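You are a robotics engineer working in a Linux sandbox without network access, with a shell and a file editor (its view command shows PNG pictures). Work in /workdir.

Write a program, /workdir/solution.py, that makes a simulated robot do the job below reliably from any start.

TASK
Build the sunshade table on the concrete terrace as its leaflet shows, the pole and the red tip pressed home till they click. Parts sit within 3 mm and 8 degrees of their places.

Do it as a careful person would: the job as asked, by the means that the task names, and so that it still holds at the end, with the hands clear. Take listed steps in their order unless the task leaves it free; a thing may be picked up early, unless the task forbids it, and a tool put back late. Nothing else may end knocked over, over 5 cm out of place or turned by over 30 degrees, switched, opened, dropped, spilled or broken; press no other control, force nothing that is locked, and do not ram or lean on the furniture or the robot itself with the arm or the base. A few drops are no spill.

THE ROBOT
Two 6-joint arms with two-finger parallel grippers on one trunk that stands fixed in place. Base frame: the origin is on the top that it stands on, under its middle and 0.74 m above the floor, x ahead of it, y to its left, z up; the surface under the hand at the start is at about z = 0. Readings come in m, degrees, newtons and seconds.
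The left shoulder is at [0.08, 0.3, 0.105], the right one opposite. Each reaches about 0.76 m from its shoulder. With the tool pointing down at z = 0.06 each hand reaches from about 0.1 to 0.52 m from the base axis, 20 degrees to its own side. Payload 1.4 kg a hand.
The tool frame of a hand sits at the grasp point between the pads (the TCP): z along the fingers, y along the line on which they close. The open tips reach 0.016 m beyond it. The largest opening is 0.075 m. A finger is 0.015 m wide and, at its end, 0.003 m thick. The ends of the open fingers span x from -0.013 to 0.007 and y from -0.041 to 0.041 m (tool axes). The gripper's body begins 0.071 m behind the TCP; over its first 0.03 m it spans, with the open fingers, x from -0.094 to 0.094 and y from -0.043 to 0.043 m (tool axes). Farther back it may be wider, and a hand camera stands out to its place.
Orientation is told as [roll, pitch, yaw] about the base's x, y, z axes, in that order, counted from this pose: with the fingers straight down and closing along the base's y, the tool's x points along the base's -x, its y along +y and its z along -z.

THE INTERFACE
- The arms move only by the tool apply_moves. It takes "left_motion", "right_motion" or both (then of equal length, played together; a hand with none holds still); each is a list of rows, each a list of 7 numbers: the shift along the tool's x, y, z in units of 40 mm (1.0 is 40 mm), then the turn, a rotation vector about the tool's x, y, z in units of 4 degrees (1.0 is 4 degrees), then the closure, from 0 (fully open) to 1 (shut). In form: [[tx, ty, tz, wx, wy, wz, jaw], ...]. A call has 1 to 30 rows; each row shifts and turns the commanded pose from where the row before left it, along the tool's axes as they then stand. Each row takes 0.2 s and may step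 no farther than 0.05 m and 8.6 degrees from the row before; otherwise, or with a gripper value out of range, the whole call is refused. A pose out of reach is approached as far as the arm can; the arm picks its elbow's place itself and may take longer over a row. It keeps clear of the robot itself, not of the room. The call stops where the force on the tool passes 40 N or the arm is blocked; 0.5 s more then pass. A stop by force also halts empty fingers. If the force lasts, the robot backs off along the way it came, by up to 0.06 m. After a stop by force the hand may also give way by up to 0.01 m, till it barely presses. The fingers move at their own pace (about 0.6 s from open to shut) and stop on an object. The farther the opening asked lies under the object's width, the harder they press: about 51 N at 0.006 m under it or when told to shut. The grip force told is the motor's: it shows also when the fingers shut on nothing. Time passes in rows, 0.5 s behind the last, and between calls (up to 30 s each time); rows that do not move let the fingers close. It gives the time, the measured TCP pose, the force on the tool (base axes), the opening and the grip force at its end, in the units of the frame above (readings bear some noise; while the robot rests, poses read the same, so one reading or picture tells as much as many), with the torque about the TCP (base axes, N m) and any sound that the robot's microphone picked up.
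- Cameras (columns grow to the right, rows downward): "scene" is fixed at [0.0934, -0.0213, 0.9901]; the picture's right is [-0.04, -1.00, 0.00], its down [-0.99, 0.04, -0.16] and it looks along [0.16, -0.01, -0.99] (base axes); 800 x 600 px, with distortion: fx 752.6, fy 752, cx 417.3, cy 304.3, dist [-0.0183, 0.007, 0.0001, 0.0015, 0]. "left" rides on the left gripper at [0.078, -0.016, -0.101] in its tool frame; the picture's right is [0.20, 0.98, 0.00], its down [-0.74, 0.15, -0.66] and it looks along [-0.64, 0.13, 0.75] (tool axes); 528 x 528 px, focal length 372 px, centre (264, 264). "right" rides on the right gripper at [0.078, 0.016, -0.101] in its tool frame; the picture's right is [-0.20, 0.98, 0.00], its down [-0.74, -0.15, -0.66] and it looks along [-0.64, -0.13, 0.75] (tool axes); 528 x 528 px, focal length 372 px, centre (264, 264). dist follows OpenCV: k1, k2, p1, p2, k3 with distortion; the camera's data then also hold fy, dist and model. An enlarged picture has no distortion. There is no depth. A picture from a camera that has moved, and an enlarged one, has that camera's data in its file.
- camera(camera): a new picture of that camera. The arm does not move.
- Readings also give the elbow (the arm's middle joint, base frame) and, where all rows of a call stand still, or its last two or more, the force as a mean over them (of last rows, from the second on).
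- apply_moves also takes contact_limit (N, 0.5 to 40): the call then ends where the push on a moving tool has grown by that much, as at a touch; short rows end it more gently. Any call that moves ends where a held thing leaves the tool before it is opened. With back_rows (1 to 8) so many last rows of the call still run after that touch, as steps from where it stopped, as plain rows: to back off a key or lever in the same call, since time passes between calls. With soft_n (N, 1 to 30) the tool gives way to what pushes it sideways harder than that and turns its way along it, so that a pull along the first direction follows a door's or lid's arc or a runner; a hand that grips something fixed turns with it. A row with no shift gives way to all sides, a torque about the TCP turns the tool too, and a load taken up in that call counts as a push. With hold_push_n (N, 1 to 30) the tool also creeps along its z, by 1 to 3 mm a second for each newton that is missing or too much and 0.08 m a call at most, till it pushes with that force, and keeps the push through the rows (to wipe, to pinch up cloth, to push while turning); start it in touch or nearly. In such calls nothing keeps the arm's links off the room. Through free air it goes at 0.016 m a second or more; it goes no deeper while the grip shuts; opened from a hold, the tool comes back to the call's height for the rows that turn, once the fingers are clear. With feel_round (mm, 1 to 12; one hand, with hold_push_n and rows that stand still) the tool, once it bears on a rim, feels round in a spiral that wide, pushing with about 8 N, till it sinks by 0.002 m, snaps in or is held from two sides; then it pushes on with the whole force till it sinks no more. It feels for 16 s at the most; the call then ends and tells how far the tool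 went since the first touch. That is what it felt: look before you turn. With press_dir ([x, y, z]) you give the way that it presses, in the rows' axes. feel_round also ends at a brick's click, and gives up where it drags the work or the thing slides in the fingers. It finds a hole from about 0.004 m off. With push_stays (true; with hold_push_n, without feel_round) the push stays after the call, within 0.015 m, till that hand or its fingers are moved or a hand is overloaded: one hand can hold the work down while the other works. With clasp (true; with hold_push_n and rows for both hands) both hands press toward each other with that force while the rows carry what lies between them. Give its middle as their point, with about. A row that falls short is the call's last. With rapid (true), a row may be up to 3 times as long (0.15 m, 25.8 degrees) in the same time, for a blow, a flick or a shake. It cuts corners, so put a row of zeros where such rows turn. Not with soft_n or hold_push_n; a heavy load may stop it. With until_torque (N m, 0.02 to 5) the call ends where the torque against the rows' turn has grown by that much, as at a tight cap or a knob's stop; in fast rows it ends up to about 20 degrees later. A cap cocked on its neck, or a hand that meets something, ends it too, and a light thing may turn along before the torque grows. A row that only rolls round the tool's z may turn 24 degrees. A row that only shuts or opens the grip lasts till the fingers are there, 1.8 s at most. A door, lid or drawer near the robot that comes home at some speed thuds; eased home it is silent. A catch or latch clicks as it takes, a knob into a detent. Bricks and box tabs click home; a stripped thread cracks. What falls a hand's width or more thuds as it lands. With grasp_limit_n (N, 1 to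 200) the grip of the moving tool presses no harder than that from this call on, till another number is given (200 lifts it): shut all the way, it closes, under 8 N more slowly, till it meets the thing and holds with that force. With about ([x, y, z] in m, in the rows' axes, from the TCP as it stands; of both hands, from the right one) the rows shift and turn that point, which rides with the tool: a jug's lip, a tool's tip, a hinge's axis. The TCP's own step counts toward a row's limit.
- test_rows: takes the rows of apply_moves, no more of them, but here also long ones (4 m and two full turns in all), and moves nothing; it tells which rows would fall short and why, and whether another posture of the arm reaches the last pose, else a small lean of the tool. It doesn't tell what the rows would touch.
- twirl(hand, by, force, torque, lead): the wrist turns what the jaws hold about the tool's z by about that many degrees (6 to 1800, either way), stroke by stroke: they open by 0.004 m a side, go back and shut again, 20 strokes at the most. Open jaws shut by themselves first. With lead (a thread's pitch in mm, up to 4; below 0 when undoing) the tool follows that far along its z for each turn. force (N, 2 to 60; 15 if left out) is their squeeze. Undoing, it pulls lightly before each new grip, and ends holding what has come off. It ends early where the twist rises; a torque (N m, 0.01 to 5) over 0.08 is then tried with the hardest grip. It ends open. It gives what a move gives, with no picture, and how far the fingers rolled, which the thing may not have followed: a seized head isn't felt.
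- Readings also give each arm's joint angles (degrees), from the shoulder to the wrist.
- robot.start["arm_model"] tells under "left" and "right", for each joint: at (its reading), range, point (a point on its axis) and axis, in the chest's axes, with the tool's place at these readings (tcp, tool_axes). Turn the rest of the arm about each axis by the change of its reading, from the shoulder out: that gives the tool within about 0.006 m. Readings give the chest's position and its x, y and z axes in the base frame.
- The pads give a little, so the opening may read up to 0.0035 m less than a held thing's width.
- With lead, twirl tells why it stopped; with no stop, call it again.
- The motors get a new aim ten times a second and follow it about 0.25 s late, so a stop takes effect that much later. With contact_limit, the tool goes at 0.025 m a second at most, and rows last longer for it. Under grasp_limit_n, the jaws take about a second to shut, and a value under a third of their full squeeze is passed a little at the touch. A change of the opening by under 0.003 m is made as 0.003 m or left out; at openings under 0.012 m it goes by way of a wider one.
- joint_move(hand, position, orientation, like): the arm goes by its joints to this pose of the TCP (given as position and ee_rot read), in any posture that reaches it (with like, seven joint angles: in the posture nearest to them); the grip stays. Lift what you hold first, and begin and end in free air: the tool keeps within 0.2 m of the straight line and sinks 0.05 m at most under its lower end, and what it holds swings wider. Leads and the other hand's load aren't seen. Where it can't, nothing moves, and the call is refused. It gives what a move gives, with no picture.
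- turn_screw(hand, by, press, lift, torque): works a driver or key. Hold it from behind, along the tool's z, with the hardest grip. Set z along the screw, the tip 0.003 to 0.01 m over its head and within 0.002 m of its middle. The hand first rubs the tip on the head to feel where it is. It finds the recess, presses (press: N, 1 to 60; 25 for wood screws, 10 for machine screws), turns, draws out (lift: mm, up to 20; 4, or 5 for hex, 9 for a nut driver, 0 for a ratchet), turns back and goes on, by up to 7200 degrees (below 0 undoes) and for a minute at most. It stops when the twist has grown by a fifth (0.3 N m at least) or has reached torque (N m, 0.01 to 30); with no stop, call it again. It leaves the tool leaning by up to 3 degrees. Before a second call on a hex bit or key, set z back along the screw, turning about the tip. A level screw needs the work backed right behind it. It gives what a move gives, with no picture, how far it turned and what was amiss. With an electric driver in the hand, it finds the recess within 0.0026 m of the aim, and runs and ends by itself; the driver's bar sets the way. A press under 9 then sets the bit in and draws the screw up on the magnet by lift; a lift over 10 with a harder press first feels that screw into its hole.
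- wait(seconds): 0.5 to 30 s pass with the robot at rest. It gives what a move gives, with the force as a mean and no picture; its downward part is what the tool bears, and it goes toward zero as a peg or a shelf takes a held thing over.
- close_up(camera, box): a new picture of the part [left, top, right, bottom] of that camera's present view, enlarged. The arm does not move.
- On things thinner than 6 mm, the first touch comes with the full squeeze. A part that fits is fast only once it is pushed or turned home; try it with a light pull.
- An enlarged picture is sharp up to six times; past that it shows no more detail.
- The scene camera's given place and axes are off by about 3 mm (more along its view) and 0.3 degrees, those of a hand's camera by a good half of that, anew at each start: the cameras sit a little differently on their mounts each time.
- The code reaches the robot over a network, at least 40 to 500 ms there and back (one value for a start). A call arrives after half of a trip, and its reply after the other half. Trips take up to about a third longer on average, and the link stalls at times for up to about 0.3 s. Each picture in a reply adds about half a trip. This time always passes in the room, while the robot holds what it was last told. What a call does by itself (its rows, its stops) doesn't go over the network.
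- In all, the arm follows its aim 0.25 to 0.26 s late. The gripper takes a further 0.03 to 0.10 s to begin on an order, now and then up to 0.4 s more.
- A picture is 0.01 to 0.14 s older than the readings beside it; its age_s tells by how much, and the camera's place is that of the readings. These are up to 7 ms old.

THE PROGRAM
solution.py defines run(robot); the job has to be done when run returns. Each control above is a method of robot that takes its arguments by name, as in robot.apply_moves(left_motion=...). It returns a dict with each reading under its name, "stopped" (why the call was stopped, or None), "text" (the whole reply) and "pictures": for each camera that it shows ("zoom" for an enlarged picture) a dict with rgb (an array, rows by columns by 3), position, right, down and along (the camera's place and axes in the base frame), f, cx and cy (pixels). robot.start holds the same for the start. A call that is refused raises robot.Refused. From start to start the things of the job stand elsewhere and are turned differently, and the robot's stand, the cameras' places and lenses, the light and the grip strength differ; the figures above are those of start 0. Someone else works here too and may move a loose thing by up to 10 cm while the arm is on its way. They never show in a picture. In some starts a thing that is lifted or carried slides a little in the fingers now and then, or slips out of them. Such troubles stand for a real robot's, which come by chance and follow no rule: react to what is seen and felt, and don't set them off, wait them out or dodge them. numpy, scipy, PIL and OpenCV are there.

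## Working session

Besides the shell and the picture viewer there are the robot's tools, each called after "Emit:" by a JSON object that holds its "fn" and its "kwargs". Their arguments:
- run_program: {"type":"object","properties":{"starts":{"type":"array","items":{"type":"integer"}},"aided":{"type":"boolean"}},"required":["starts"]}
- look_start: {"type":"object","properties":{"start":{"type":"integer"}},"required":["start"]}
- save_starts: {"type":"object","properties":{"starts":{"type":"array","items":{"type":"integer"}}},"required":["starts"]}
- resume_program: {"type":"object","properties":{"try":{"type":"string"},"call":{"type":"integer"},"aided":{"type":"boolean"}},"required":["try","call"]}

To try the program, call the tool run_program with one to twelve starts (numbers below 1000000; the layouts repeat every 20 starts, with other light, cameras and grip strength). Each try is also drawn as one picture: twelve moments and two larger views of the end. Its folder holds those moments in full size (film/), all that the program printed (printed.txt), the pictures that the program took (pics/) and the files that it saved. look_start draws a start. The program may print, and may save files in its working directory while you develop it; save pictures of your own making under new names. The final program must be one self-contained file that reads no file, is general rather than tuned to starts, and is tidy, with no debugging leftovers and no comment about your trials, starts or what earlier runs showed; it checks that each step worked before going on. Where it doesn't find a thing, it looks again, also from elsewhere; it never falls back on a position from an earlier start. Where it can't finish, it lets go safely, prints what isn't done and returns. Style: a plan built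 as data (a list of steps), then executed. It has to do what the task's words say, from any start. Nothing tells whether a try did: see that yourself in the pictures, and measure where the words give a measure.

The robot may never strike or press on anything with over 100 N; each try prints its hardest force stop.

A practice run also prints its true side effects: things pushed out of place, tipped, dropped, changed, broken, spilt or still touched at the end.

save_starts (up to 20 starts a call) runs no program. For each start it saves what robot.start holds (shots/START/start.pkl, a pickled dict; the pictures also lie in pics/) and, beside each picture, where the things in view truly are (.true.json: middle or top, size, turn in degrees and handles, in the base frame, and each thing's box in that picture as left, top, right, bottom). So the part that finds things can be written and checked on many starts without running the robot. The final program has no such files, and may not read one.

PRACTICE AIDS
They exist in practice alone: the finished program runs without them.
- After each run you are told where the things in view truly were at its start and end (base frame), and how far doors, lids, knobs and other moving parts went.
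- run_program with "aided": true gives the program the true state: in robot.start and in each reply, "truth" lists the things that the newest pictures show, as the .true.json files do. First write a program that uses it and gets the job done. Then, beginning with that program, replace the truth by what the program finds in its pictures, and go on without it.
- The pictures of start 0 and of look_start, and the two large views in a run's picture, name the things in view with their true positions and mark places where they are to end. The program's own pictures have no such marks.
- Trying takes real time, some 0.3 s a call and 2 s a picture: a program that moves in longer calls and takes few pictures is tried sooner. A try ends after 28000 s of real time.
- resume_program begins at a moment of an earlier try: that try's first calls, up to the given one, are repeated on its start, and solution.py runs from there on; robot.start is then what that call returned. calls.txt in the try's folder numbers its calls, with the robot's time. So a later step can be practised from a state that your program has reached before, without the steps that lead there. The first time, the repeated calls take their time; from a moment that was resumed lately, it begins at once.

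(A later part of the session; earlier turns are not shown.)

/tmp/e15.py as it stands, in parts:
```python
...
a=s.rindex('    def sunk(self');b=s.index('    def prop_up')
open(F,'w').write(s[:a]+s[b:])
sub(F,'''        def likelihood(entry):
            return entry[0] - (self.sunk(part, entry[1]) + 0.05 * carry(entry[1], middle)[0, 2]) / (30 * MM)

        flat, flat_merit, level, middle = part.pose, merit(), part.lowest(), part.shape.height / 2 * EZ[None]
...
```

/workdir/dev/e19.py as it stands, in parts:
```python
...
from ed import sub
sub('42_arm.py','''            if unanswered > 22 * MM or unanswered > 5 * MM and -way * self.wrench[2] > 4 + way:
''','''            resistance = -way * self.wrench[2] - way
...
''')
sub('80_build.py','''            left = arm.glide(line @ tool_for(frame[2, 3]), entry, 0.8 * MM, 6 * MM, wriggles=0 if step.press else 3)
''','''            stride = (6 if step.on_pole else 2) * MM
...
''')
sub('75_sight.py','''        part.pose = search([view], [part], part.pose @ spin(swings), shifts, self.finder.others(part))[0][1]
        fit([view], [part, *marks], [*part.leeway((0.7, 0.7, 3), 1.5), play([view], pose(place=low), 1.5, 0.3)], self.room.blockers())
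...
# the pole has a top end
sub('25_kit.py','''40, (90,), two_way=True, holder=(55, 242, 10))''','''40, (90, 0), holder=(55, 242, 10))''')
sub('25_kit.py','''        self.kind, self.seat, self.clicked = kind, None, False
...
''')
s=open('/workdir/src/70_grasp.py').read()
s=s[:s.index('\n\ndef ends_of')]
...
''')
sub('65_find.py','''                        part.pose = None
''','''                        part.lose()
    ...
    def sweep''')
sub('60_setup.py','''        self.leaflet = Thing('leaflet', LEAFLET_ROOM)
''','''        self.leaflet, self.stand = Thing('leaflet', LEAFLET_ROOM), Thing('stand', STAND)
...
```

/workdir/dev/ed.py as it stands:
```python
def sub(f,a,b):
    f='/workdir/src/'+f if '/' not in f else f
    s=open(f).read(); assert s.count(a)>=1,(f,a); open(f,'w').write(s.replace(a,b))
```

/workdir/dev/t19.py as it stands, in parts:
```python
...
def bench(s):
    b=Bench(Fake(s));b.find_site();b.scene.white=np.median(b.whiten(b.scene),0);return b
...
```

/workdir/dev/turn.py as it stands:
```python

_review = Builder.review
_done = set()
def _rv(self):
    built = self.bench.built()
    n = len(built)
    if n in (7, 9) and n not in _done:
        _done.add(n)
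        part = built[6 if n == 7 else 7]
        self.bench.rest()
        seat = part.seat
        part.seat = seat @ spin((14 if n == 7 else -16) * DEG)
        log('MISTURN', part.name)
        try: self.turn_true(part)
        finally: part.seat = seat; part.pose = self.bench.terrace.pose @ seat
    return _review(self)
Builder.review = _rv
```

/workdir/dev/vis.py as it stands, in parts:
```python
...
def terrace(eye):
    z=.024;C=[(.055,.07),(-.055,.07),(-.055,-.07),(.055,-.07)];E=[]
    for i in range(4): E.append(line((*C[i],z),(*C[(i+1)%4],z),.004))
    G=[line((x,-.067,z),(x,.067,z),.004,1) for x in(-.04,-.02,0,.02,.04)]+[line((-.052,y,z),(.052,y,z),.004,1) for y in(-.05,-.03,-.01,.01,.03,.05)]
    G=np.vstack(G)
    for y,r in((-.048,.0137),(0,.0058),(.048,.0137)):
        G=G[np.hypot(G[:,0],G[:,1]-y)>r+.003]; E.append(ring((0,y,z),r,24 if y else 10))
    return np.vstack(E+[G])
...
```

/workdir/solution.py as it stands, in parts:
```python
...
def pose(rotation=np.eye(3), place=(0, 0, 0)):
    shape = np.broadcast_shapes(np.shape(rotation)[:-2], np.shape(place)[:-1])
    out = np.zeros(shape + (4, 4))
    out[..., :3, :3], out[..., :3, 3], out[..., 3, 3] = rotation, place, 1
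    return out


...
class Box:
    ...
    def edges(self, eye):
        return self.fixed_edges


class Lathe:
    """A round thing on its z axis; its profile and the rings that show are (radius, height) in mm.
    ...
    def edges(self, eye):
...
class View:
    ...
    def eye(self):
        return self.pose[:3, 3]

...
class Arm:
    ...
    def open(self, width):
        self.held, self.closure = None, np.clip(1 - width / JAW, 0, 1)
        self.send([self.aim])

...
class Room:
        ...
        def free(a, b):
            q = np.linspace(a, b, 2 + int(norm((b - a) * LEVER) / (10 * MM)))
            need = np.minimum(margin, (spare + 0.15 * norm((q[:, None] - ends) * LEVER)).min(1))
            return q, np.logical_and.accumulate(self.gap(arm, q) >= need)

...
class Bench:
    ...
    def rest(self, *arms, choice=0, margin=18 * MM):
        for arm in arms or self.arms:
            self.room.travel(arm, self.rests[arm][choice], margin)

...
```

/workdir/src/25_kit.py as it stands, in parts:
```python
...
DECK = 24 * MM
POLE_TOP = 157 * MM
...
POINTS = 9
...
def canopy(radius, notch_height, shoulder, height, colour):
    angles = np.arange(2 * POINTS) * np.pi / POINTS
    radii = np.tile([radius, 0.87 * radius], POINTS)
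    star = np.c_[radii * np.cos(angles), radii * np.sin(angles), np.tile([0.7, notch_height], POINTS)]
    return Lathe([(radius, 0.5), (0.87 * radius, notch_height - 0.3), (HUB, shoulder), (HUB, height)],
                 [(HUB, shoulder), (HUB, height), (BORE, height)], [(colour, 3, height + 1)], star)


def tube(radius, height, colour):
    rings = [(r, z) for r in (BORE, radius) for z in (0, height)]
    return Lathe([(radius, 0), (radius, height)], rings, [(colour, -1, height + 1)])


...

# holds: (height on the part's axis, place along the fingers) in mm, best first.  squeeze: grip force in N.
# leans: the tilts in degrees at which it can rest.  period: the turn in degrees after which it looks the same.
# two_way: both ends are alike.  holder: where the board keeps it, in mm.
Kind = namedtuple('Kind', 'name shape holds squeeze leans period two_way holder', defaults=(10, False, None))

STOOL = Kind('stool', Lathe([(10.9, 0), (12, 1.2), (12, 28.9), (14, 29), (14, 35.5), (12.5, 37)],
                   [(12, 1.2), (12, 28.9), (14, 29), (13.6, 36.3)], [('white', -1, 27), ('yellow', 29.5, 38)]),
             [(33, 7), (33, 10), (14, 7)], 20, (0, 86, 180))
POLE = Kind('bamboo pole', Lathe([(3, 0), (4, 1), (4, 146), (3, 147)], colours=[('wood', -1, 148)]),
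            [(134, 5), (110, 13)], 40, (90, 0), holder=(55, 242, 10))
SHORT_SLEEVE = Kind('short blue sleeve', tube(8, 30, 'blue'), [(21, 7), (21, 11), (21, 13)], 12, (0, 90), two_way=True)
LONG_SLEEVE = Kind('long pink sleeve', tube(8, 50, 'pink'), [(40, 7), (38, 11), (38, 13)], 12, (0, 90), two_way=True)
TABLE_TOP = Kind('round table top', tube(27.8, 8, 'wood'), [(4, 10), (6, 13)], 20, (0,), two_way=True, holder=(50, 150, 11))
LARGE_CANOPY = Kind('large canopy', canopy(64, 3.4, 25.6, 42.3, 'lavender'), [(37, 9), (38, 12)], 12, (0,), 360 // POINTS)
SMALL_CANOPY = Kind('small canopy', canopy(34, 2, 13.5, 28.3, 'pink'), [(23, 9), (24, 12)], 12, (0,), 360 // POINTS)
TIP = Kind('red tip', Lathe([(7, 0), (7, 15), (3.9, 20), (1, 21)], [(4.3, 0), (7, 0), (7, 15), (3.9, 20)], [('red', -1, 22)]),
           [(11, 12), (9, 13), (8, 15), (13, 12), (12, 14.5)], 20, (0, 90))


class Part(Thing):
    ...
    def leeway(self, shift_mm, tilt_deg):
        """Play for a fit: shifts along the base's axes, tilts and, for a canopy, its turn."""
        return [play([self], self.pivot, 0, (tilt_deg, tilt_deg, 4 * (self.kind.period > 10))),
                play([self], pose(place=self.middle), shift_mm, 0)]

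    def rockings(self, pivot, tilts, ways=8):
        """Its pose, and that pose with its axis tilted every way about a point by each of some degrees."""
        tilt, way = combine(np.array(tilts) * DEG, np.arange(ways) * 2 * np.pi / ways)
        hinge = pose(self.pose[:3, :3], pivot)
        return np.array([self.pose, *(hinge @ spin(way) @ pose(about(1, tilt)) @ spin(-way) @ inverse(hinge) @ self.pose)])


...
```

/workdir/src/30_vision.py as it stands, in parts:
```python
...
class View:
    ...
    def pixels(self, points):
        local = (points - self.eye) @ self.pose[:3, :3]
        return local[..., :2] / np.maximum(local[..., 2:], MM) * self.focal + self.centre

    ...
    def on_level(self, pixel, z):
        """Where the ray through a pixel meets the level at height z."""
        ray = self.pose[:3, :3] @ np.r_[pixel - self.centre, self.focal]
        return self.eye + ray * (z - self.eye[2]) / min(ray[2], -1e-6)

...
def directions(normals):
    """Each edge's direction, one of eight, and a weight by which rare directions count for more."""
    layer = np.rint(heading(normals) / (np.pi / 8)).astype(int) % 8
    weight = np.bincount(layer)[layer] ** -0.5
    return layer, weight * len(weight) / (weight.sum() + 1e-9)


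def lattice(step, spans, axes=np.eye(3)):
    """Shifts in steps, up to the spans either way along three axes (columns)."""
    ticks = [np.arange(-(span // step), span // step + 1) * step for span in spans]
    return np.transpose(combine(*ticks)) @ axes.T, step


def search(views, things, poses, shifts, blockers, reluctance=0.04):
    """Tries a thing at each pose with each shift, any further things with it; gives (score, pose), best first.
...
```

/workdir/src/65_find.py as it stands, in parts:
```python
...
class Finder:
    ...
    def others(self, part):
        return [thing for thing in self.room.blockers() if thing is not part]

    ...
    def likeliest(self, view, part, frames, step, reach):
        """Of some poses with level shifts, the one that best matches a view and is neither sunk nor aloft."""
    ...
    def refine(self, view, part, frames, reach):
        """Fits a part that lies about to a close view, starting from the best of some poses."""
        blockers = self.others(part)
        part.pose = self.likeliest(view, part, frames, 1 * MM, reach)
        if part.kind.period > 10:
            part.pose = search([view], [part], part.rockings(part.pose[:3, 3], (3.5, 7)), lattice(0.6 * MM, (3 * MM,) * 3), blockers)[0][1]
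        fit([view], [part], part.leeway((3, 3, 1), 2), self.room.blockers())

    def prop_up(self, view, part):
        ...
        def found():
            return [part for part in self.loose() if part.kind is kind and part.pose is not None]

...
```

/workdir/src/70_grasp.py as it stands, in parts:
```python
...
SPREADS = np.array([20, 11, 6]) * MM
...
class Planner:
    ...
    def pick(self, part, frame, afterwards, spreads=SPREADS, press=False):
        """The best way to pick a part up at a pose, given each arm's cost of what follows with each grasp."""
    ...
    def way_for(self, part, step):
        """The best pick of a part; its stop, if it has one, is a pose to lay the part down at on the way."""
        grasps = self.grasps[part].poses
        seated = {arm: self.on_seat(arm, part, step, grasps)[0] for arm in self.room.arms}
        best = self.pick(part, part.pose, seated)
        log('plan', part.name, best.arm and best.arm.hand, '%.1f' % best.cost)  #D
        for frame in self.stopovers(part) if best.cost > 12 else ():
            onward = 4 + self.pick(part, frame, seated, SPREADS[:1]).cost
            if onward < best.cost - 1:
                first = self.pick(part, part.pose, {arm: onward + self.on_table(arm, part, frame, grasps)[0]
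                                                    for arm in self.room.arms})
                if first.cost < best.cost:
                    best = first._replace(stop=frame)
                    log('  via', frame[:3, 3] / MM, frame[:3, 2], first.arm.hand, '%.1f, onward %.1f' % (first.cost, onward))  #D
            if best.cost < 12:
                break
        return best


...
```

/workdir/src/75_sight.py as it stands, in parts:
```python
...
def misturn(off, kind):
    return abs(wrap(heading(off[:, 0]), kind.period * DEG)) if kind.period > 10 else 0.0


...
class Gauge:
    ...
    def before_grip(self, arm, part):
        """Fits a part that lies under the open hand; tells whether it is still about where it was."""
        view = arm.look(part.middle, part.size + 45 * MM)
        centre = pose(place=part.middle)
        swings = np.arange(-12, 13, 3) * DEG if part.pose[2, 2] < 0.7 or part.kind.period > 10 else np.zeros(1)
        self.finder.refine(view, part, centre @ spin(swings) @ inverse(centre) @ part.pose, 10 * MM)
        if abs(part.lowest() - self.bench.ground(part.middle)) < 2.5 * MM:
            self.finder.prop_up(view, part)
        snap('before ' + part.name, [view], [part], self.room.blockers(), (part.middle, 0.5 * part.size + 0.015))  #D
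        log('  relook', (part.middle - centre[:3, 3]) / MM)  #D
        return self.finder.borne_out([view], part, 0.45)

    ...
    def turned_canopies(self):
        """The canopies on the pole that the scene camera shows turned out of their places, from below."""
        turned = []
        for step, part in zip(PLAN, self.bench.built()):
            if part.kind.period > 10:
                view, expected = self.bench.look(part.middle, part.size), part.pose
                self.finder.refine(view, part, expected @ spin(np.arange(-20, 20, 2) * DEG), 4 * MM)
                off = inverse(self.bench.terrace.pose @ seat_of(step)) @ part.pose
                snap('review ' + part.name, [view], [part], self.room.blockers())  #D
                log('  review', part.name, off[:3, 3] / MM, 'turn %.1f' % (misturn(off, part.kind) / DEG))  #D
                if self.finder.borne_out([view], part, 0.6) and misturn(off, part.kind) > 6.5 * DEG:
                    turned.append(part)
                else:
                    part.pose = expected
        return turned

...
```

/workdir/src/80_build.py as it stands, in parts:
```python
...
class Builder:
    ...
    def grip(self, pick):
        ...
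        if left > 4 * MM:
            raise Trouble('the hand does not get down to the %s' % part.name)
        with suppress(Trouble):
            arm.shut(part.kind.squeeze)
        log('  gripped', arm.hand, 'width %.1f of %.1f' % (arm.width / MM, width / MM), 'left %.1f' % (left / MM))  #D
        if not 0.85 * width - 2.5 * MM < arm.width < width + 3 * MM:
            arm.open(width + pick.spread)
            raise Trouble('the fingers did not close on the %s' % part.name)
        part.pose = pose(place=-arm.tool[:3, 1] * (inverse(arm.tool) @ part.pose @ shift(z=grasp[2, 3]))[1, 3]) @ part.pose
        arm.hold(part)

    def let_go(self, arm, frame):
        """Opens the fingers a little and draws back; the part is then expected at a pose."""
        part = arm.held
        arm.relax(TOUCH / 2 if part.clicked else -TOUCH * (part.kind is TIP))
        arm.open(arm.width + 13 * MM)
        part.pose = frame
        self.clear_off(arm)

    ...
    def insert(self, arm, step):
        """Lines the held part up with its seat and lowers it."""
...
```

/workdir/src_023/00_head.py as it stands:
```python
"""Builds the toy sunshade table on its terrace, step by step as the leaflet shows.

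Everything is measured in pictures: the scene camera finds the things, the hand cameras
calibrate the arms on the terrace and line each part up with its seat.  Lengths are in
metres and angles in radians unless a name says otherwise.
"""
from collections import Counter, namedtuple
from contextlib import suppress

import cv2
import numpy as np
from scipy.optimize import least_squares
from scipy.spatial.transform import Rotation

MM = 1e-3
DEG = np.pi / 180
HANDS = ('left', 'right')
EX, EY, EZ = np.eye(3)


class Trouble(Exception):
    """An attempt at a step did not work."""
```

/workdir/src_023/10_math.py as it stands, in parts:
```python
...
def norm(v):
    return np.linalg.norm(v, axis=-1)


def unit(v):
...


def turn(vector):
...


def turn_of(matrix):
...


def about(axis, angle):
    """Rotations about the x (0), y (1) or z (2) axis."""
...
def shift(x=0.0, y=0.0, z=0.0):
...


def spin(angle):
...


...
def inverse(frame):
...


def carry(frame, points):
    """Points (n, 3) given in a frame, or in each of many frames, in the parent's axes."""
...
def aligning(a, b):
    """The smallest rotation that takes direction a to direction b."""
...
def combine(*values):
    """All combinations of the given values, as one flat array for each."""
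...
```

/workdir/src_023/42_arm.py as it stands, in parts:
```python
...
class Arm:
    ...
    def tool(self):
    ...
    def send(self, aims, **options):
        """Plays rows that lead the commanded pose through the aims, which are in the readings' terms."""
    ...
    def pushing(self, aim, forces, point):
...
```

```bash
cd /workdir && rm -rf src_025 && cp -r src src_025 && python3 - <<'EOF'
import sys;sys.path.insert(0,'dev')
from ed import sub
sub('25_kit.py','''# holds: (height on the part's axis, place along the fingers) in mm, best first.  squeeze: grip force in N.
# leans: the tilts in degrees at which it can rest.  period: the turn in degrees after which it looks the same.
# two_way: both ends are alike.  holder: where the board keeps it, in mm.
Kind = namedtuple('Kind', 'name shape holds squeeze leans period two_way holder', defaults=(10, False, None))

STOOL = Kind('stool', Lathe([(10.9, 0), (12, 1.2), (12, 28.9), (14, 29), (14, 35.5), (12.5, 37)],
                   [(12, 1.2), (12, 28.9), (14, 29), (13.6, 36.3)], [('white', -1, 27), ('yellow', 29.5, 38)]),
             [(33, 7), (33, 10), (14, 7)], 20, (0, 86, 180))
POLE = Kind('bamboo pole', Lathe([(3, 0), (4, 1), (4, 146), (3, 147)], colours=[('wood', -1, 148)]),
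            [(134, 5), (110, 13)], 40, (90, 0), holder=(55, 242, 10))
SHORT_SLEEVE = Kind('short blue sleeve', tube(8, 30, 'blue'), [(21, 7), (21, 11), (21, 13)], 12, (0, 90), two_way=True)
LONG_SLEEVE = Kind('long pink sleeve', tube(8, 50, 'pink'), [(40, 7), (38, 11), (38, 13)], 12, (0, 90), two_way=True)
TABLE_TOP = Kind('round table top', tube(27.8, 8, 'wood'), [(4, 10), (6, 13)], 20, (0,), two_way=True, holder=(50, 150, 11))
LARGE_CANOPY = Kind('large canopy', canopy(64, 3.4, 25.6, 42.3, 'lavender'), [(37, 9), (38, 12)], 12, (0,), 360 // POINTS)
SMALL_CANOPY = Kind('small canopy', canopy(34, 2, 13.5, 28.3, 'pink'), [(23, 9), (24, 12)], 12, (0,), 360 // POINTS)
TIP = Kind('red tip', Lathe([(7, 0), (7, 15), (3.9, 20), (1, 21)], [(4.3, 0), (7, 0), (7, 15), (3.9, 20)], [('red', -1, 22)]),
           [(11, 12), (9, 13), (8, 15), (13, 12), (12, 14.5)], 20, (0, 90))
''','''class Kind(namedtuple('Kind', 'name shape holds squeeze leans pointed two_way holder', defaults=(False, False, None))):
    """A kind of part.

    holds: (height on the part's axis, place along the fingers) in mm, best first.  squeeze: grip force in N.
    leans: the tilts in degrees at which it can rest.  pointed: its rim is a star, so that its turn matters.
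    two_way: both ends are alike.  holder: where the board keeps it, in mm.
    """

    @property
    def period(self):
        """A turn in degrees after which it looks the same."""
        return 360 // POINTS if self.pointed else 10


STOOL = Kind('stool', Lathe([(10.9, 0), (12, 1.2), (12, 28.9), (14, 29), (14, 35.5), (12.5, 37)],
                            [(12, 1.2), (12, 28.9), (14, 29), (13.6, 36.3)], [('white', -1, 27), ('yellow', 29.5, 38)]),
             holds=[(33, 7), (33, 10), (14, 7)], squeeze=20, leans=(0, 86, 180))
POLE = Kind('bamboo pole', Lathe([(3, 0), (4, 1), (4, 146), (3, 147)], colours=[('wood', -1, 148)]),
            holds=[(134, 5), (110, 13)], squeeze=40, leans=(90, 0), holder=(55, 242, 10))
SHORT_SLEEVE = Kind('short blue sleeve', tube(8, 30, 'blue'),
                    holds=[(21, 7), (21, 11), (21, 13)], squeeze=12, leans=(0, 90), two_way=True)
LONG_SLEEVE = Kind('long pink sleeve', tube(8, 50, 'pink'),
                   holds=[(40, 7), (38, 11), (38, 13)], squeeze=12, leans=(0, 90), two_way=True)
TABLE_TOP = Kind('round table top', tube(27.8, 8, 'wood'),
                 holds=[(4, 10), (6, 13)], squeeze=20, leans=(0,), two_way=True, holder=(50, 150, 11))
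LARGE_CANOPY = Kind('large canopy', canopy(64, 3.4, 25.6, 42.3, 'lavender'),
                    holds=[(37, 9), (38, 12)], squeeze=12, leans=(0,), pointed=True)
SMALL_CANOPY = Kind('small canopy', canopy(34, 2, 13.5, 28.3, 'pink'),
                    holds=[(23, 9), (24, 12)], squeeze=12, leans=(0,), pointed=True)
TIP = Kind('red tip', Lathe([(7, 0), (7, 15), (3.9, 20), (1, 21)],
                            [(4.3, 0), (7, 0), (7, 15), (3.9, 20)], [('red', -1, 22)]),
           holds=[(11, 12), (9, 13), (8, 15), (13, 12), (12, 14.5)], squeeze=20, leans=(0, 90))
''')
sub('25_kit.py','4 * (self.kind.period > 10)','4 * self.kind.pointed')
sub('65_find.py','part.kind.period > 10','part.kind.pointed')
sub('75_sight.py','part.kind.period > 10','part.kind.pointed')
sub('75_sight.py','kind.period > 10','kind.pointed')
sub('75_sight.py','> 6.5 * DEG','> 6 * DEG')
sub('80_build.py','''        """Opens the fingers a little and draws back; the part is then expected at a pose."""
''','''        """Opens the fingers, wider where there is room high on the pole, and draws back from a part left at a pose."""
''')
sub('80_build.py','arm.open(arm.width + 13 * MM)','arm.open(arm.width + (26 if frame[2, 3] > 80 * MM else 13) * MM)')
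sub('00_head.py','EX, EY, EZ = np.eye(3)','EZ = np.array([0.0, 0.0, 1.0])')
EOF
grep -n "period > 10\|\bEX\b\|\bEY\b\|aligning" src/*; python3 build.py final; awk 'length>120{print FILENAME": "FNR": "length": "$0}' solution.py; python3 -m pyflakes solution.py; python3 -m pycodestyle --version
```

```text
src/10_math.py:59:def aligning(a, b):
final 2157 lines
solution.py: 388: 123:         return np.array([self.pose, *(hinge @ spin(way) @ pose(about(1, tilt)) @ spin(-way) @ inverse(hinge) @ self.pose)])
solution.py: 393: 122: # on_pole: it goes over the pole, not into the terrace.  press: it has to be pressed till it clicks, with up to so many N.
solution.py: 618: 122:             edges.append(directions(normals)[1] * np.minimum(2 * merit, 1) * (norm(seen - view.pixels(points)) < allowed))
solution.py: 817: 122:             rows = np.c_[steps[:, :3, 3] / 0.04, turn_of(steps[:, :3, :3]) / (4 * DEG), np.full(len(steps), self.closure)]
solution.py: 895: 123:         """Takes the strain out of the joints, but for a push up or down, so that the hand stays put when it comes free."""
solution.py: 908: 127:         self.send(self.pushing(self.aim, np.c_[lean * np.cos(beat * np.pi / 4), lean * np.sin(beat * np.pi / 4), more], point))
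solution.py: 1122: 128:             q = np.transpose(combine(side * np.arange(0, 141, 10), (-42, -20, 5, 30), (55, 80, 105, 125), (30, 80), 0, 0)) * DEG
solution.py: 1168: 121:             found = search([view], pair, swings, lattice(span / 14, (span, span, span / 5), view.pose[:3, :3]), blockers)
solution.py: 1265: 123:         parts = [part for part in self.room.parts if part.seat is None and all(a.held is not part for a in self.room.arms)]
solution.py: 1300: 123:             found += [pose(place=view.on_level(pixel, centre[2] + z) - centre) @ frame for z in {*levels[:2], max(levels)}]
solution.py: 1329: 122:         return max(search([view], [part], frames, lattice(step, (reach, reach, 0)), self.others(part)), key=likelihood)[1]
solution.py: 1336: 139:             part.pose = search([view], [part], part.rockings(part.pose[:3, 3], (3.5, 7)), lattice(0.6 * MM, (3 * MM,) * 3), blockers)[0][1]
solution.py: 1356: 123:         """Takes an enlarged picture round a guess and fits the part to it; gives the fit's merit, 0 if it is not there."""
solution.py: 1753: 121:         mouth = carry(self.bench.terrace.pose, np.array([[0, step.seat[0] * MM, POLE_TOP if step.on_pole else DECK]]))[0]
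solution.py: 1946: 123:         part.pose = pose(place=-arm.tool[:3, 1] * (inverse(arm.tool) @ part.pose @ shift(z=grasp[2, 3]))[1, 3]) @ part.pose
python3.13: No module named pyflakes
python3.13: No module named pycodestyle
```

```bash
cd /workdir && python3 - <<'EOF'
import sys;sys.path.insert(0,'dev')
from ed import sub
sub('10_math.py','''def aligning(a, b):
    """The smallest rotation that takes direction a to direction b."""
    axis = np.cross(a, b)
    return turn(unit(axis) * np.arctan2(norm(axis), np.dot(a, b)))


''','')
sub('25_kit.py','''        return np.array([self.pose, *(hinge @ spin(way) @ pose(about(1, tilt)) @ spin(-way) @ inverse(hinge) @ self.pose)])
''','''        tilted = hinge @ spin(way) @ pose(about(1, tilt)) @ spin(-way) @ inverse(hinge) @ self.pose
        return np.array([self.pose, *tilted])
''')
sub('25_kit.py','''# on_pole: it goes over the pole, not into the terrace.  press: it has to be pressed till it clicks, with up to so many N.''',
'''# on_pole: it goes over the pole, not into the terrace.  press: it is pressed till it clicks, with up to so many N.''')
sub('30_vision.py','''            edges.append(directions(normals)[1] * np.minimum(2 * merit, 1) * (norm(seen - view.pixels(points)) < allowed))
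''','''            in_place = norm(seen - view.pixels(points)) < allowed
            edges.append(directions(normals)[1] * np.minimum(2 * merit, 1) * in_place)
''')
sub('42_arm.py','''            rows = np.c_[steps[:, :3, 3] / 0.04, turn_of(steps[:, :3, :3]) / (4 * DEG), np.full(len(steps), self.closure)]
''','''            jaws = np.full(len(steps), self.closure)
            rows = np.c_[steps[:, :3, 3] / (40 * MM), turn_of(steps[:, :3, :3]) / (4 * DEG), jaws]
''')
sub('42_arm.py','''"""Takes the strain out of the joints, but for a push up or down, so that the hand stays put when it comes free."""''',
'''"""Takes the strain out of the joints, but for a push up or down, so that the hand stays put once free."""''')
sub('42_arm.py','''        self.send(self.pushing(self.aim, np.c_[lean * np.cos(beat * np.pi / 4), lean * np.sin(beat * np.pi / 4), more], point))
''','''        forces = np.c_[lean * np.cos(beat * np.pi / 4), lean * np.sin(beat * np.pi / 4), more]
        self.send(self.pushing(self.aim, forces, point))
''')
sub('60_setup.py','''            q = np.transpose(combine(side * np.arange(0, 141, 10), (-42, -20, 5, 30), (55, 80, 105, 125), (30, 80), 0, 0)) * DEG
''','''            choices = side * np.arange(0, 141, 10), (-42, -20, 5, 30), (55, 80, 105, 125), (30, 80), 0, 0
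            q = np.transpose(combine(*choices)) * DEG
''')
sub('60_setup.py','''            found = search([view], pair, swings, lattice(span / 14, (span, span, span / 5), view.pose[:3, :3]), blockers)
            view.pose = self.terrace.pose @ inverse(found[0][1]) @ view.pose
''','''            shifts = lattice(span / 14, (span, span, span / 5), view.pose[:3, :3])
            view.pose = self.terrace.pose @ inverse(search([view], pair, swings, shifts, blockers)[0][1]) @ view.pose
''')
sub('65_find.py','''        parts = [part for part in self.room.parts if part.seat is None and all(a.held is not part for a in self.room.arms)]
''','''        held = [arm.held for arm in self.room.arms]
        parts = [part for part in self.room.parts if part.seat is None and part not in held]
''')
sub('65_find.py','''            found += [pose(place=view.on_level(pixel, centre[2] + z) - centre) @ frame for z in {*levels[:2], max(levels)}]
''','''            found += [pose(place=view.on_level(pixel, centre[2] + z) - centre) @ frame
                      for z in {*levels[:2], max(levels)}]
''')
sub('65_find.py','''        return max(search([view], [part], frames, lattice(step, (reach, reach, 0)), self.others(part)), key=likelihood)[1]
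''','''        found = search([view], [part], frames, lattice(step, (reach, reach, 0)), self.others(part))
        return max(found, key=likelihood)[1]
''')
sub('65_find.py','''        blockers = self.others(part)
        part.pose = self.likeliest(view, part, frames, 1 * MM, reach)
        if part.kind.pointed:
            part.pose = search([view], [part], part.rockings(part.pose[:3, 3], (3.5, 7)), lattice(0.6 * MM, (3 * MM,) * 3), blockers)[0][1]
''','''        part.pose = self.likeliest(view, part, frames, 1 * MM, reach)
        if part.kind.pointed:
            frames, shifts = part.rockings(part.pose[:3, 3], (3.5, 7)), lattice(0.6 * MM, (3 * MM,) * 3)
            part.pose = search([view], [part], frames, shifts, self.others(part))[0][1]
''')
sub('65_find.py','''"""Takes an enlarged picture round a guess and fits the part to it; gives the fit's merit, 0 if it is not there."""''',
'''"""Fits the part to an enlarged picture round a guess; gives the fit's merit, 0 if it is not there."""''')
sub('75_sight.py','''        mouth = carry(self.bench.terrace.pose, np.array([[0, step.seat[0] * MM, POLE_TOP if step.on_pole else DECK]]))[0]
''','''        mouth = (self.bench.terrace.pose @ shift(0, step.seat[0] * MM, POLE_TOP if step.on_pole else DECK))[:3, 3]
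''')
sub('80_build.py','''        part.pose = pose(place=-arm.tool[:3, 1] * (inverse(arm.tool) @ part.pose @ shift(z=grasp[2, 3]))[1, 3]) @ part.pose
''','''        off_centre = (inverse(arm.tool) @ part.pose @ shift(z=grasp[2, 3]))[1, 3]
        part.pose = pose(place=-off_centre * arm.tool[:3, 1]) @ part.pose
''')
EOF
python3 build.py final; awk 'length>120{print FILENAME": "FNR": "length": "$0}' solution.py
cat > dev/lint.py <<'EOF'
import ast,re,collections,builtins
src=open('/workdir/solution.py').read();tree=ast.parse(src)
words=collections.Counter(re.findall(r'[A-Za-z_]\w*',src))
top=set()
for n in tree.body:
    if isinstance(n,(ast.FunctionDef,ast.ClassDef)): top.add(n.name)
    elif isinstance(n,ast.Assign):
        for t in n.targets: top|={x.id for x in ast.walk(t) if isinstance(x,ast.Name)}
    elif isinstance(n,(ast.Import,ast.ImportFrom)): top|={(a.asname or a.name) for a in n.names}
loads=collections.Counter(x.id for x in ast.walk(tree) if isinstance(x,ast.Name) and isinstance(x.ctx,ast.Load))
print('unused top',[t for t in top if not loads[t]])
aload={x.attr for x in ast.walk(tree) if isinstance(x,ast.Attribute) and isinstance(x.ctx,ast.Load)}
print('unused attrs',{x.attr for x in ast.walk(tree) if isinstance(x,ast.Attribute) and isinstance(x.ctx,ast.Store)}-aload)
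for c in tree.body:
    if isinstance(c,ast.ClassDef):
        for f in c.body:
            if isinstance(f,ast.FunctionDef) and f.name not in aload and not f.name.startswith('__'): print('unused method',c.name,f.name)
fs=[f for c in tree.body for f in ([c] if isinstance(c,ast.FunctionDef) else c.body if isinstance(c,ast.ClassDef) else []) if isinstance(f,ast.FunctionDef)]
for f in fs:
    st={x.id for x in ast.walk(f) if isinstance(x,ast.Name) and isinstance(x.ctx,ast.Store)}|{x.arg for x in ast.walk(f) if isinstance(x,ast.arg)}|{x.name for x in ast.walk(f) if isinstance(x,(ast.FunctionDef,ast.ExceptHandler)) and x is not f and x.name}
    ld={x.id for x in ast.walk(f) if isinstance(x,ast.Name) and isinstance(x.ctx,ast.Load)}
    if st-ld-{'_','self'}: print('unused local',f.name,st-ld-{'_','self'})
    und=ld-st-top-set(dir(builtins))
    if und: print('UNDEFINED',f.name,und)
    if st&top: print('shadows',f.name,st&top)
print('blank runs',[i+1 for i in range(len(src.splitlines())-2) if not ''.join(src.splitlines()[i:i+3]).strip()])
EOF
python3 dev/lint.py; grep -n "#" solution.py | cut -c1-170
```

```text
final 2160 lines
unused top ['run']
unused attrs set()
unused local edges {'eye'}
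shadows way_for {'seated'}
blank runs []
25:# ---------------------------------------------------------------- poses
105:# ---------------------------------------------------------------- shapes
106:# An edge is a row: point, direction, and 1 for a thin dark line or 0 for a step in colour.
242:# ---------------------------------------------------------------- the kit
243:# The terrace and what stands about it are given in the frame of the site: on the table
244:# under the terrace's middle, x toward the leaflet, y along the work board.
246:COLOURS = {  # hue and its spread in degrees, least and most saturation, least brightness
386:# ---------------------------------------------------------------- the plan
387:# seat: y and z of the part's foot on the terrace, in mm.  mouth: the foot's height when the fit begins.
388:# on_pole: it goes over the pole, not into the terrace.  press: it is pressed till it clicks, with up to so many N.
404:# ---------------------------------------------------------------- pictures
591:                # An outline may look a little swollen or shrunk, which tells nothing about its distance.
620:# ---------------------------------------------------------------- arms
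710:# The fingers, and their ends most of all, may come closer to the work than the rest of an arm.
716:# Expected size of an arm's errors: base pose, joint zeros, camera mount, backlash.
953:# ---------------------------------------------------------------- planning
1066:# ---------------------------------------------------------------- getting ready
1251:# ---------------------------------------------------------------- finding the parts
1370:        least = 0.7 if part.kind.holder and not on_holder else 0.55  # the wooden parts look much like the table
1387:        if part.kind is POLE and part.pose is not None:  # its ends look alike, but it topples away from its foot
1435:# ---------------------------------------------------------------- choosing grasps
1436:# A grasp is the tool's pose in the part's frame.  A round part looks the same after a turn about its axis,
1437:# so a grasp stands for all its turns, and the turn is chosen anew for picking up and for putting down.
1528:        short = (1 - self.care) * 2.5 * MM  # at a pinch, the fingers may come to rest on something just before the end
1548:        if step.on_pole and part.shape.radius < 30 * MM:  # the hand's camera should see the pole beside the part
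1652:# ---------------------------------------------------------------- looking closely
1654:# Ever larger slips in the fingers: step of the swing in degrees, spans of the slide in mm, and how unlikely it is.
1887:# ---------------------------------------------------------------- building
```

```bash
cd /workdir && python3 - <<'EOF'
import sys;sys.path.insert(0,'dev')
from ed import sub
sub('70_grasp.py','seated = {arm','seating = {arm')
sub('70_grasp.py','self.pick(part, part.pose, seated)','self.pick(part, part.pose, seating)')
sub('70_grasp.py','self.pick(part, frame, seated, SPREADS','self.pick(part, frame, seating, SPREADS')
EOF
python3 build.py final; python3 dev/lint.py; python3 build.py dev dev/turn.py
```

```text
final 2160 lines
unused top ['run']
unused attrs set()
unused local edges {'eye'}
blank runs []
dev 2284 lines
```

Emit:
{"fn": "run_program", "kwargs": {"starts": [41,45,51,53,54,56], "aided": true}}

```text
start 41: the program ran to its end; ended at 1307 s after 914 calls; force stops 0; side effects: none; picture: runs/026_start41/film.png
truly, at the start (base frame, m): toy stool middle [0.234, 0.091, 0.025], turned 58.0 degrees; toy stool middle [0.19, -0.069, 0.013], turned 83.0 degrees; short paper sleeve middle [0.249, 0.015, 0.021], turned 46.0 degrees; round table top middle [0.38, 0.12, 0.015], turned -90.0 degrees; long paper sleeve middle [0.255, 0.137, 0.031], turned -4.0 degrees; large canopy middle [0.38, -0.197, 0.027], turned -90.0 degrees; small canopy middle [0.378, -0.329, 0.02], turned -156.0 degrees; bamboo pole middle [0.385, 0.212, 0.084], turned 90.0 degrees; sunshade tip middle [0.241, 0.229, 0.013], turned -140.0 degrees; sunshade table leaflet middle [0.601, -0.122, 0.133], turned -93.0 degrees; concrete terrace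 middle [0.33, -0.03, 0.015], turned -90.0 degrees; tower staircase middle [0.275, -0.55, 0.035], turned -90.0 degrees; sunshade work board middle [0.34, -0.03, 0.012], turned -90.0 degrees; water chute middle [0.438, -0.617, 0.048], turned -90.0 degrees; wooden parts holder middle [0.41, -0.625, 0.044], turned -90.0 degrees; beaded lane line middle [0.375, -0.625, 0.023], turned -90.0 degrees
truly, at the end (base frame, m): toy stool middle [0.33, 0.018, 0.029], turned 139.0 degrees; toy stool middle [0.33, -0.079, 0.029], turned 177.0 degrees; short paper sleeve middle [0.33, -0.031, 0.039], turned 16.0 degrees; round table top middle [0.33, -0.03, 0.058], turned -100.0 degrees; long paper sleeve middle [0.33, -0.03, 0.087], turned -28.0 degrees; large canopy middle [0.331, -0.032, 0.109], turned -53.0 degrees; small canopy middle [0.329, -0.032, 0.132], turned -96.0 degrees; bamboo pole middle [0.33, -0.03, 0.084], turned 80.0 degrees; sunshade tip middle [0.33, -0.03, 0.158], turned 147.0 degrees; tower staircase middle [0.275, -0.55, 0.035], turned -90.0 degrees; slide tower middle [0.275, -0.63, 0.041], turned -90.0 degrees; beaded lane line middle [0.375, -0.625, 0.023], turned -90.0 degrees; water chute middle [0.438, -0.617, 0.048], turned -90.0 degrees; wooden parts holder middle [0.41, -0.625, 0.044], turned -90.0 degrees
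red tip onto the pole: the small canopy had been turned
The sunshade table is built.

start 45: the program ran to its end; ended at 1490 s after 940 calls; force stops 0; side effects: none; picture: runs/026_start45/film.png
truly, at the start (base frame, m): toy stool middle [0.185, -0.221, 0.013], turned 77.0 degrees; toy stool middle [0.222, -0.31, 0.013], turned 0.0 degrees; short paper sleeve middle [0.231, 0.118, 0.021], turned -158.0 degrees; round table top middle [0.38, 0.17, 0.015], turned -90.0 degrees; long paper sleeve middle [0.212, 0.073, 0.025], turned 123.0 degrees; large canopy middle [0.38, -0.147, 0.027], turned -90.0 degrees; small canopy middle [0.295, -0.236, 0.02], turned -90.0 degrees; bamboo pole middle [0.385, 0.262, 0.084], turned 90.0 degrees; sunshade tip middle [0.237, -0.041, 0.013], turned -140.0 degrees; tower staircase middle [0.275, -0.5, 0.035], turned -90.0 degrees; water chute middle [0.438, -0.567, 0.048], turned -90.0 degrees; wooden parts holder middle [0.41, -0.575, 0.044], turned -90.0 degrees; sunshade work board middle [0.34, 0.02, 0.012], turned -90.0 degrees; beaded lane line middle [0.375, -0.575, 0.023], turned -90.0 degrees; concrete terrace middle [0.33, 0.02, 0.015], turned -90.0 degrees; sunshade table leaflet middle [0.591, 0.049, 0.133], turned -85.0 degrees
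truly, at the end (base frame, m): toy stool middle [0.33, -0.028, 0.029], turned -122.0 degrees; toy stool middle [0.33, 0.068, 0.029], turned 148.0 degrees; short paper sleeve middle [0.331, 0.02, 0.039], turned 175.0 degrees; round table top middle [0.33, 0.02, 0.058], turned -109.0 degrees; long paper sleeve middle [0.331, 0.02, 0.087], turned 104.0 degrees; large canopy middle [0.332, 0.019, 0.109], turned -54.0 degrees; small canopy middle [0.332, 0.021, 0.132], turned -8.0 degrees; sunshade tip middle [0.331, 0.02, 0.158], turned -136.0 degrees; tower staircase middle [0.275, -0.5, 0.035], turned -90.0 degrees; slide tower middle [0.275, -0.58, 0.041], turned -90.0 degrees; beaded lane line middle [0.375, -0.575, 0.023], turned -90.0 degrees; striped lifebuoy middle [0.225, -0.645, 0.007], turned -90.0 degrees; wooden parts holder middle [0.41, -0.575, 0.044], turned -90.0 degrees; water chute middle [0.438, -0.567, 0.048], turned -90.0 degrees
small canopy onto the pole: the large canopy had been turned
red tip onto the pole: the small canopy had been turned
The sunshade table is built.

start 51: the program ran to its end; ended at 1619 s after 991 calls; force stops 0; side effects: none; picture: runs/026_start51/film.png
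truly, at the start (base frame, m): toy stool middle [0.373, -0.262, 0.025], turned -80.0 degrees; toy stool middle [0.183, 0.056, 0.013], turned 65.0 degrees; short paper sleeve middle [0.252, 0.273, 0.021], turned 135.0 degrees; round table top middle [0.38, 0.17, 0.015], turned -90.0 degrees; long paper sleeve middle [0.277, -0.092, 0.031], turned -154.0 degrees; large canopy middle [0.412, -0.151, 0.027], turned 171.0 degrees; small canopy middle [0.208, -0.174, 0.018], turned -102.0 degrees; bamboo pole middle [0.385, 0.262, 0.084], turned 90.0 degrees; sunshade tip middle [0.373, 0.304, 0.013], turned 159.0 degrees; tower staircase middle [0.275, -0.5, 0.035], turned -90.0 degrees; water chute middle [0.438, -0.567, 0.048], turned -90.0 degrees; wooden parts holder middle [0.41, -0.575, 0.044], turned -90.0 degrees; beaded lane line middle [0.375, -0.575, 0.023], turned -90.0 degrees; sunshade work board middle [0.34, 0.02, 0.012], turned -90.0 degrees; concrete terrace middle [0.33, 0.02, 0.015], turned -90.0 degrees; slide tower middle [0.275, -0.58, 0.041], turned -90.0 degrees
truly, at the end (base frame, m): toy stool middle [0.329, 0.068, 0.029], turned -59.0 degrees; short paper sleeve middle [0.329, 0.02, 0.039], turned 117.0 degrees; round table top middle [0.329, 0.02, 0.058], turned -118.0 degrees; long paper sleeve middle [0.33, 0.02, 0.087], turned -146.0 degrees; large canopy middle [0.328, 0.019, 0.109], turned -170.0 degrees; small canopy middle [0.328, 0.02, 0.132], turned -171.0 degrees; bamboo pole middle [0.33, 0.02, 0.084], turned 20.0 degrees; sunshade tip middle [0.33, 0.02, 0.158], turned -26.0 degrees; tower staircase middle [0.275, -0.5, 0.035], turned -90.0 degrees; slide tower middle [0.275, -0.58, 0.041], turned -90.0 degrees; beaded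 lane line middle [0.375, -0.575, 0.023], turned -90.0 degrees; striped lifebuoy middle [0.225, -0.645, 0.007], turned -90.0 degrees; wooden parts holder middle [0.41, -0.575, 0.044], turned -90.0 degrees; water chute middle [0.438, -0.567, 0.048], turned -90.0 degrees
small canopy onto the pole: the large canopy had been turned
red tip onto the pole: the small canopy had been turned
The sunshade table is built.

start 53: the program ran to its end; ended at 1264 s after 922 calls; force stops 0; side effects: none; picture: runs/026_start53/film.png
truly, at the start (base frame, m): toy stool middle [0.315, 0.025, 0.025], turned -2.0 degrees; toy stool middle [0.234, -0.032, 0.025], turned -88.0 degrees; short paper sleeve middle [0.45, 0.146, 0.021], turned -100.0 degrees; round table top middle [0.38, 0.07, 0.015], turned -90.0 degrees; long paper sleeve middle [0.253, 0.201, 0.031], turned -31.0 degrees; large canopy middle [0.414, -0.232, 0.027], turned -1.0 degrees; small canopy middle [0.347, -0.366, 0.02], turned -78.0 degrees; bamboo pole middle [0.385, 0.162, 0.084], turned 90.0 degrees; sunshade tip middle [0.367, 0.254, 0.007], turned 79.0 degrees; sunshade table leaflet middle [0.595, -0.166, 0.133], turned -91.0 degrees; concrete terrace middle [0.33, -0.08, 0.015], turned -90.0 degrees; sunshade work board middle [0.34, -0.08, 0.012], turned -90.0 degrees; tower staircase middle [0.275, -0.6, 0.035], turned -90.0 degrees; wooden parts holder middle [0.41, -0.675, 0.044], turned -90.0 degrees; beaded lane line middle [0.375, -0.675, 0.023], turned -90.0 degrees; slide tower middle [0.275, -0.68, 0.041], turned -90.0 degrees
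truly, at the end (base frame, m): toy stool middle [0.33, -0.128, 0.029], turned 38.0 degrees; toy stool middle [0.329, -0.032, 0.029], turned -48.0 degrees; short paper sleeve middle [0.33, -0.079, 0.039], turned -126.0 degrees; round table top middle [0.33, -0.079, 0.058], turned -111.0 degrees; long paper sleeve middle [0.33, -0.079, 0.087], turned -67.0 degrees; large canopy middle [0.332, -0.079, 0.109], turned 32.0 degrees; small canopy middle [0.331, -0.08, 0.132], turned -47.0 degrees; bamboo pole middle [0.33, -0.08, 0.084], turned 20.0 degrees; sunshade tip middle [0.33, -0.08, 0.158], turned 52.0 degrees; tower staircase middle [0.275, -0.6, 0.035], turned -90.0 degrees; slide tower middle [0.275, -0.68, 0.041], turned -90.0 degrees; beaded lane line middle [0.375, -0.675, 0.023], turned -90.0 degrees; wooden parts holder middle [0.41, -0.675, 0.044], turned -90.0 degrees; water chute middle [0.438, -0.667, 0.048], turned -90.0 degrees; concrete terrace middle [0.33, -0.08, 0.015], turned -90.0 degrees; striped lifebuoy middle [0.225, -0.745, 0.007], turned -90.0 degrees
small canopy onto the pole: the large canopy had been turned
red tip onto the pole: the small canopy had been turned
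red tip onto the pole: the small canopy had been turned
The sunshade table is built.

start 54: the program ran to its end; ended at 1467 s after 915 calls; force stops 0; side effects: none; picture: runs/026_start54/film.png
truly, at the start (base frame, m): toy stool middle [0.223, -0.081, 0.025], turned 119.0 degrees; toy stool middle [0.206, -0.191, 0.019], turned -17.0 degrees; short paper sleeve middle [0.227, 0.052, 0.021], turned 45.0 degrees; round table top middle [0.38, 0.07, 0.015], turned -90.0 degrees; long paper sleeve middle [0.236, 0.232, 0.025], turned -7.0 degrees; large canopy middle [0.381, -0.277, 0.027], turned -132.0 degrees; small canopy middle [0.236, -0.356, 0.02], turned -169.0 degrees; bamboo pole middle [0.385, 0.162, 0.084], turned 90.0 degrees; sunshade tip middle [0.316, 0.115, 0.013], turned 67.0 degrees; concrete terrace middle [0.33, -0.08, 0.015], turned -90.0 degrees; sunshade work board middle [0.34, -0.08, 0.012], turned -90.0 degrees; sunshade table leaflet middle [0.606, -0.099, 0.133], turned -89.0 degrees; tower staircase middle [0.275, -0.6, 0.035], turned -90.0 degrees; water chute middle [0.438, -0.667, 0.048], turned -90.0 degrees; wooden parts holder middle [0.41, -0.675, 0.044], turned -90.0 degrees; beaded lane line middle [0.375, -0.675, 0.023], turned -90.0 degrees
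truly, at the end (base frame, m): toy stool middle [0.33, -0.033, 0.029], turned 110.0 degrees; toy stool middle [0.331, -0.128, 0.029], turned 3.0 degrees; large canopy middle [0.331, -0.082, 0.109], turned -90.0 degrees; small canopy middle [0.33, -0.082, 0.132], turned -90.0 degrees; sunshade tip middle [0.33, -0.08, 0.158], turned 17.0 degrees; tower staircase middle [0.275, -0.6, 0.035], turned -90.0 degrees; slide tower middle [0.275, -0.68, 0.041], turned -90.0 degrees; beaded lane line middle [0.375, -0.675, 0.023], turned -90.0 degrees; water chute middle [0.438, -0.667, 0.048], turned -90.0 degrees; wooden parts holder middle [0.41, -0.675, 0.044], turned -90.0 degrees; striped lifebuoy middle [0.225, -0.745, 0.007], turned -90.0 degrees
small canopy onto the pole: the large canopy had been turned
red tip onto the pole: the small canopy had been turned
The sunshade table is built.

start 56: the program ran to its end; ended at 1506 s after 964 calls; force stops 0; side effects: none; picture: runs/026_start56/film.png
truly, at the start (base frame, m): toy stool middle [0.232, -0.072, 0.025], turned -118.0 degrees; toy stool middle [0.265, -0.17, 0.025], turned -90.0 degrees; short paper sleeve middle [0.264, 0.205, 0.021], turned -32.0 degrees; round table top middle [0.38, 0.17, 0.015], turned -90.0 degrees; long paper sleeve middle [0.311, 0.242, 0.031], turned -108.0 degrees; large canopy middle [0.389, -0.167, 0.027], turned 76.0 degrees; small canopy middle [0.237, -0.277, 0.018], turned 27.0 degrees; bamboo pole middle [0.385, 0.262, 0.084], turned 90.0 degrees; sunshade tip middle [0.362, 0.341, 0.007], turned 115.0 degrees; tower staircase middle [0.275, -0.5, 0.035], turned -90.0 degrees; water chute middle [0.438, -0.567, 0.048], turned -90.0 degrees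; wooden parts holder middle [0.41, -0.575, 0.044], turned -90.0 degrees; sunshade table leaflet middle [0.593, -0.083, 0.133], turned -88.0 degrees; beaded lane line middle [0.375, -0.575, 0.023], turned -90.0 degrees; sunshade work board middle [0.34, 0.02, 0.012], turned -90.0 degrees; concrete terrace middle [0.33, 0.02, 0.015], turned -90.0 degrees
truly, at the end (base frame, m): toy stool middle [0.329, 0.068, 0.029], turned -100.0 degrees; short paper sleeve middle [0.33, 0.02, 0.039], turned -57.0 degrees; round table top middle [0.33, 0.019, 0.058], turned -117.0 degrees; long paper sleeve middle [0.33, 0.019, 0.087], turned -154.0 degrees; large canopy middle [0.329, 0.021, 0.109], turned 110.0 degrees; small canopy middle [0.329, 0.02, 0.132], turned 155.0 degrees; sunshade tip middle [0.33, 0.02, 0.158], turned -63.0 degrees; tower staircase middle [0.275, -0.5, 0.035], turned -90.0 degrees; slide tower middle [0.275, -0.58, 0.041], turned -90.0 degrees; beaded lane line middle [0.375, -0.575, 0.023], turned -90.0 degrees; striped lifebuoy middle [0.225, -0.645, 0.007], turned -90.0 degrees; wooden parts holder middle [0.41, -0.575, 0.044], turned -90.0 degrees; water chute middle [0.438, -0.567, 0.048], turned -90.0 degrees
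small canopy onto the pole: the large canopy had been turned
red tip onto the pole: the small canopy had been turned
The sunshade table is built.
```

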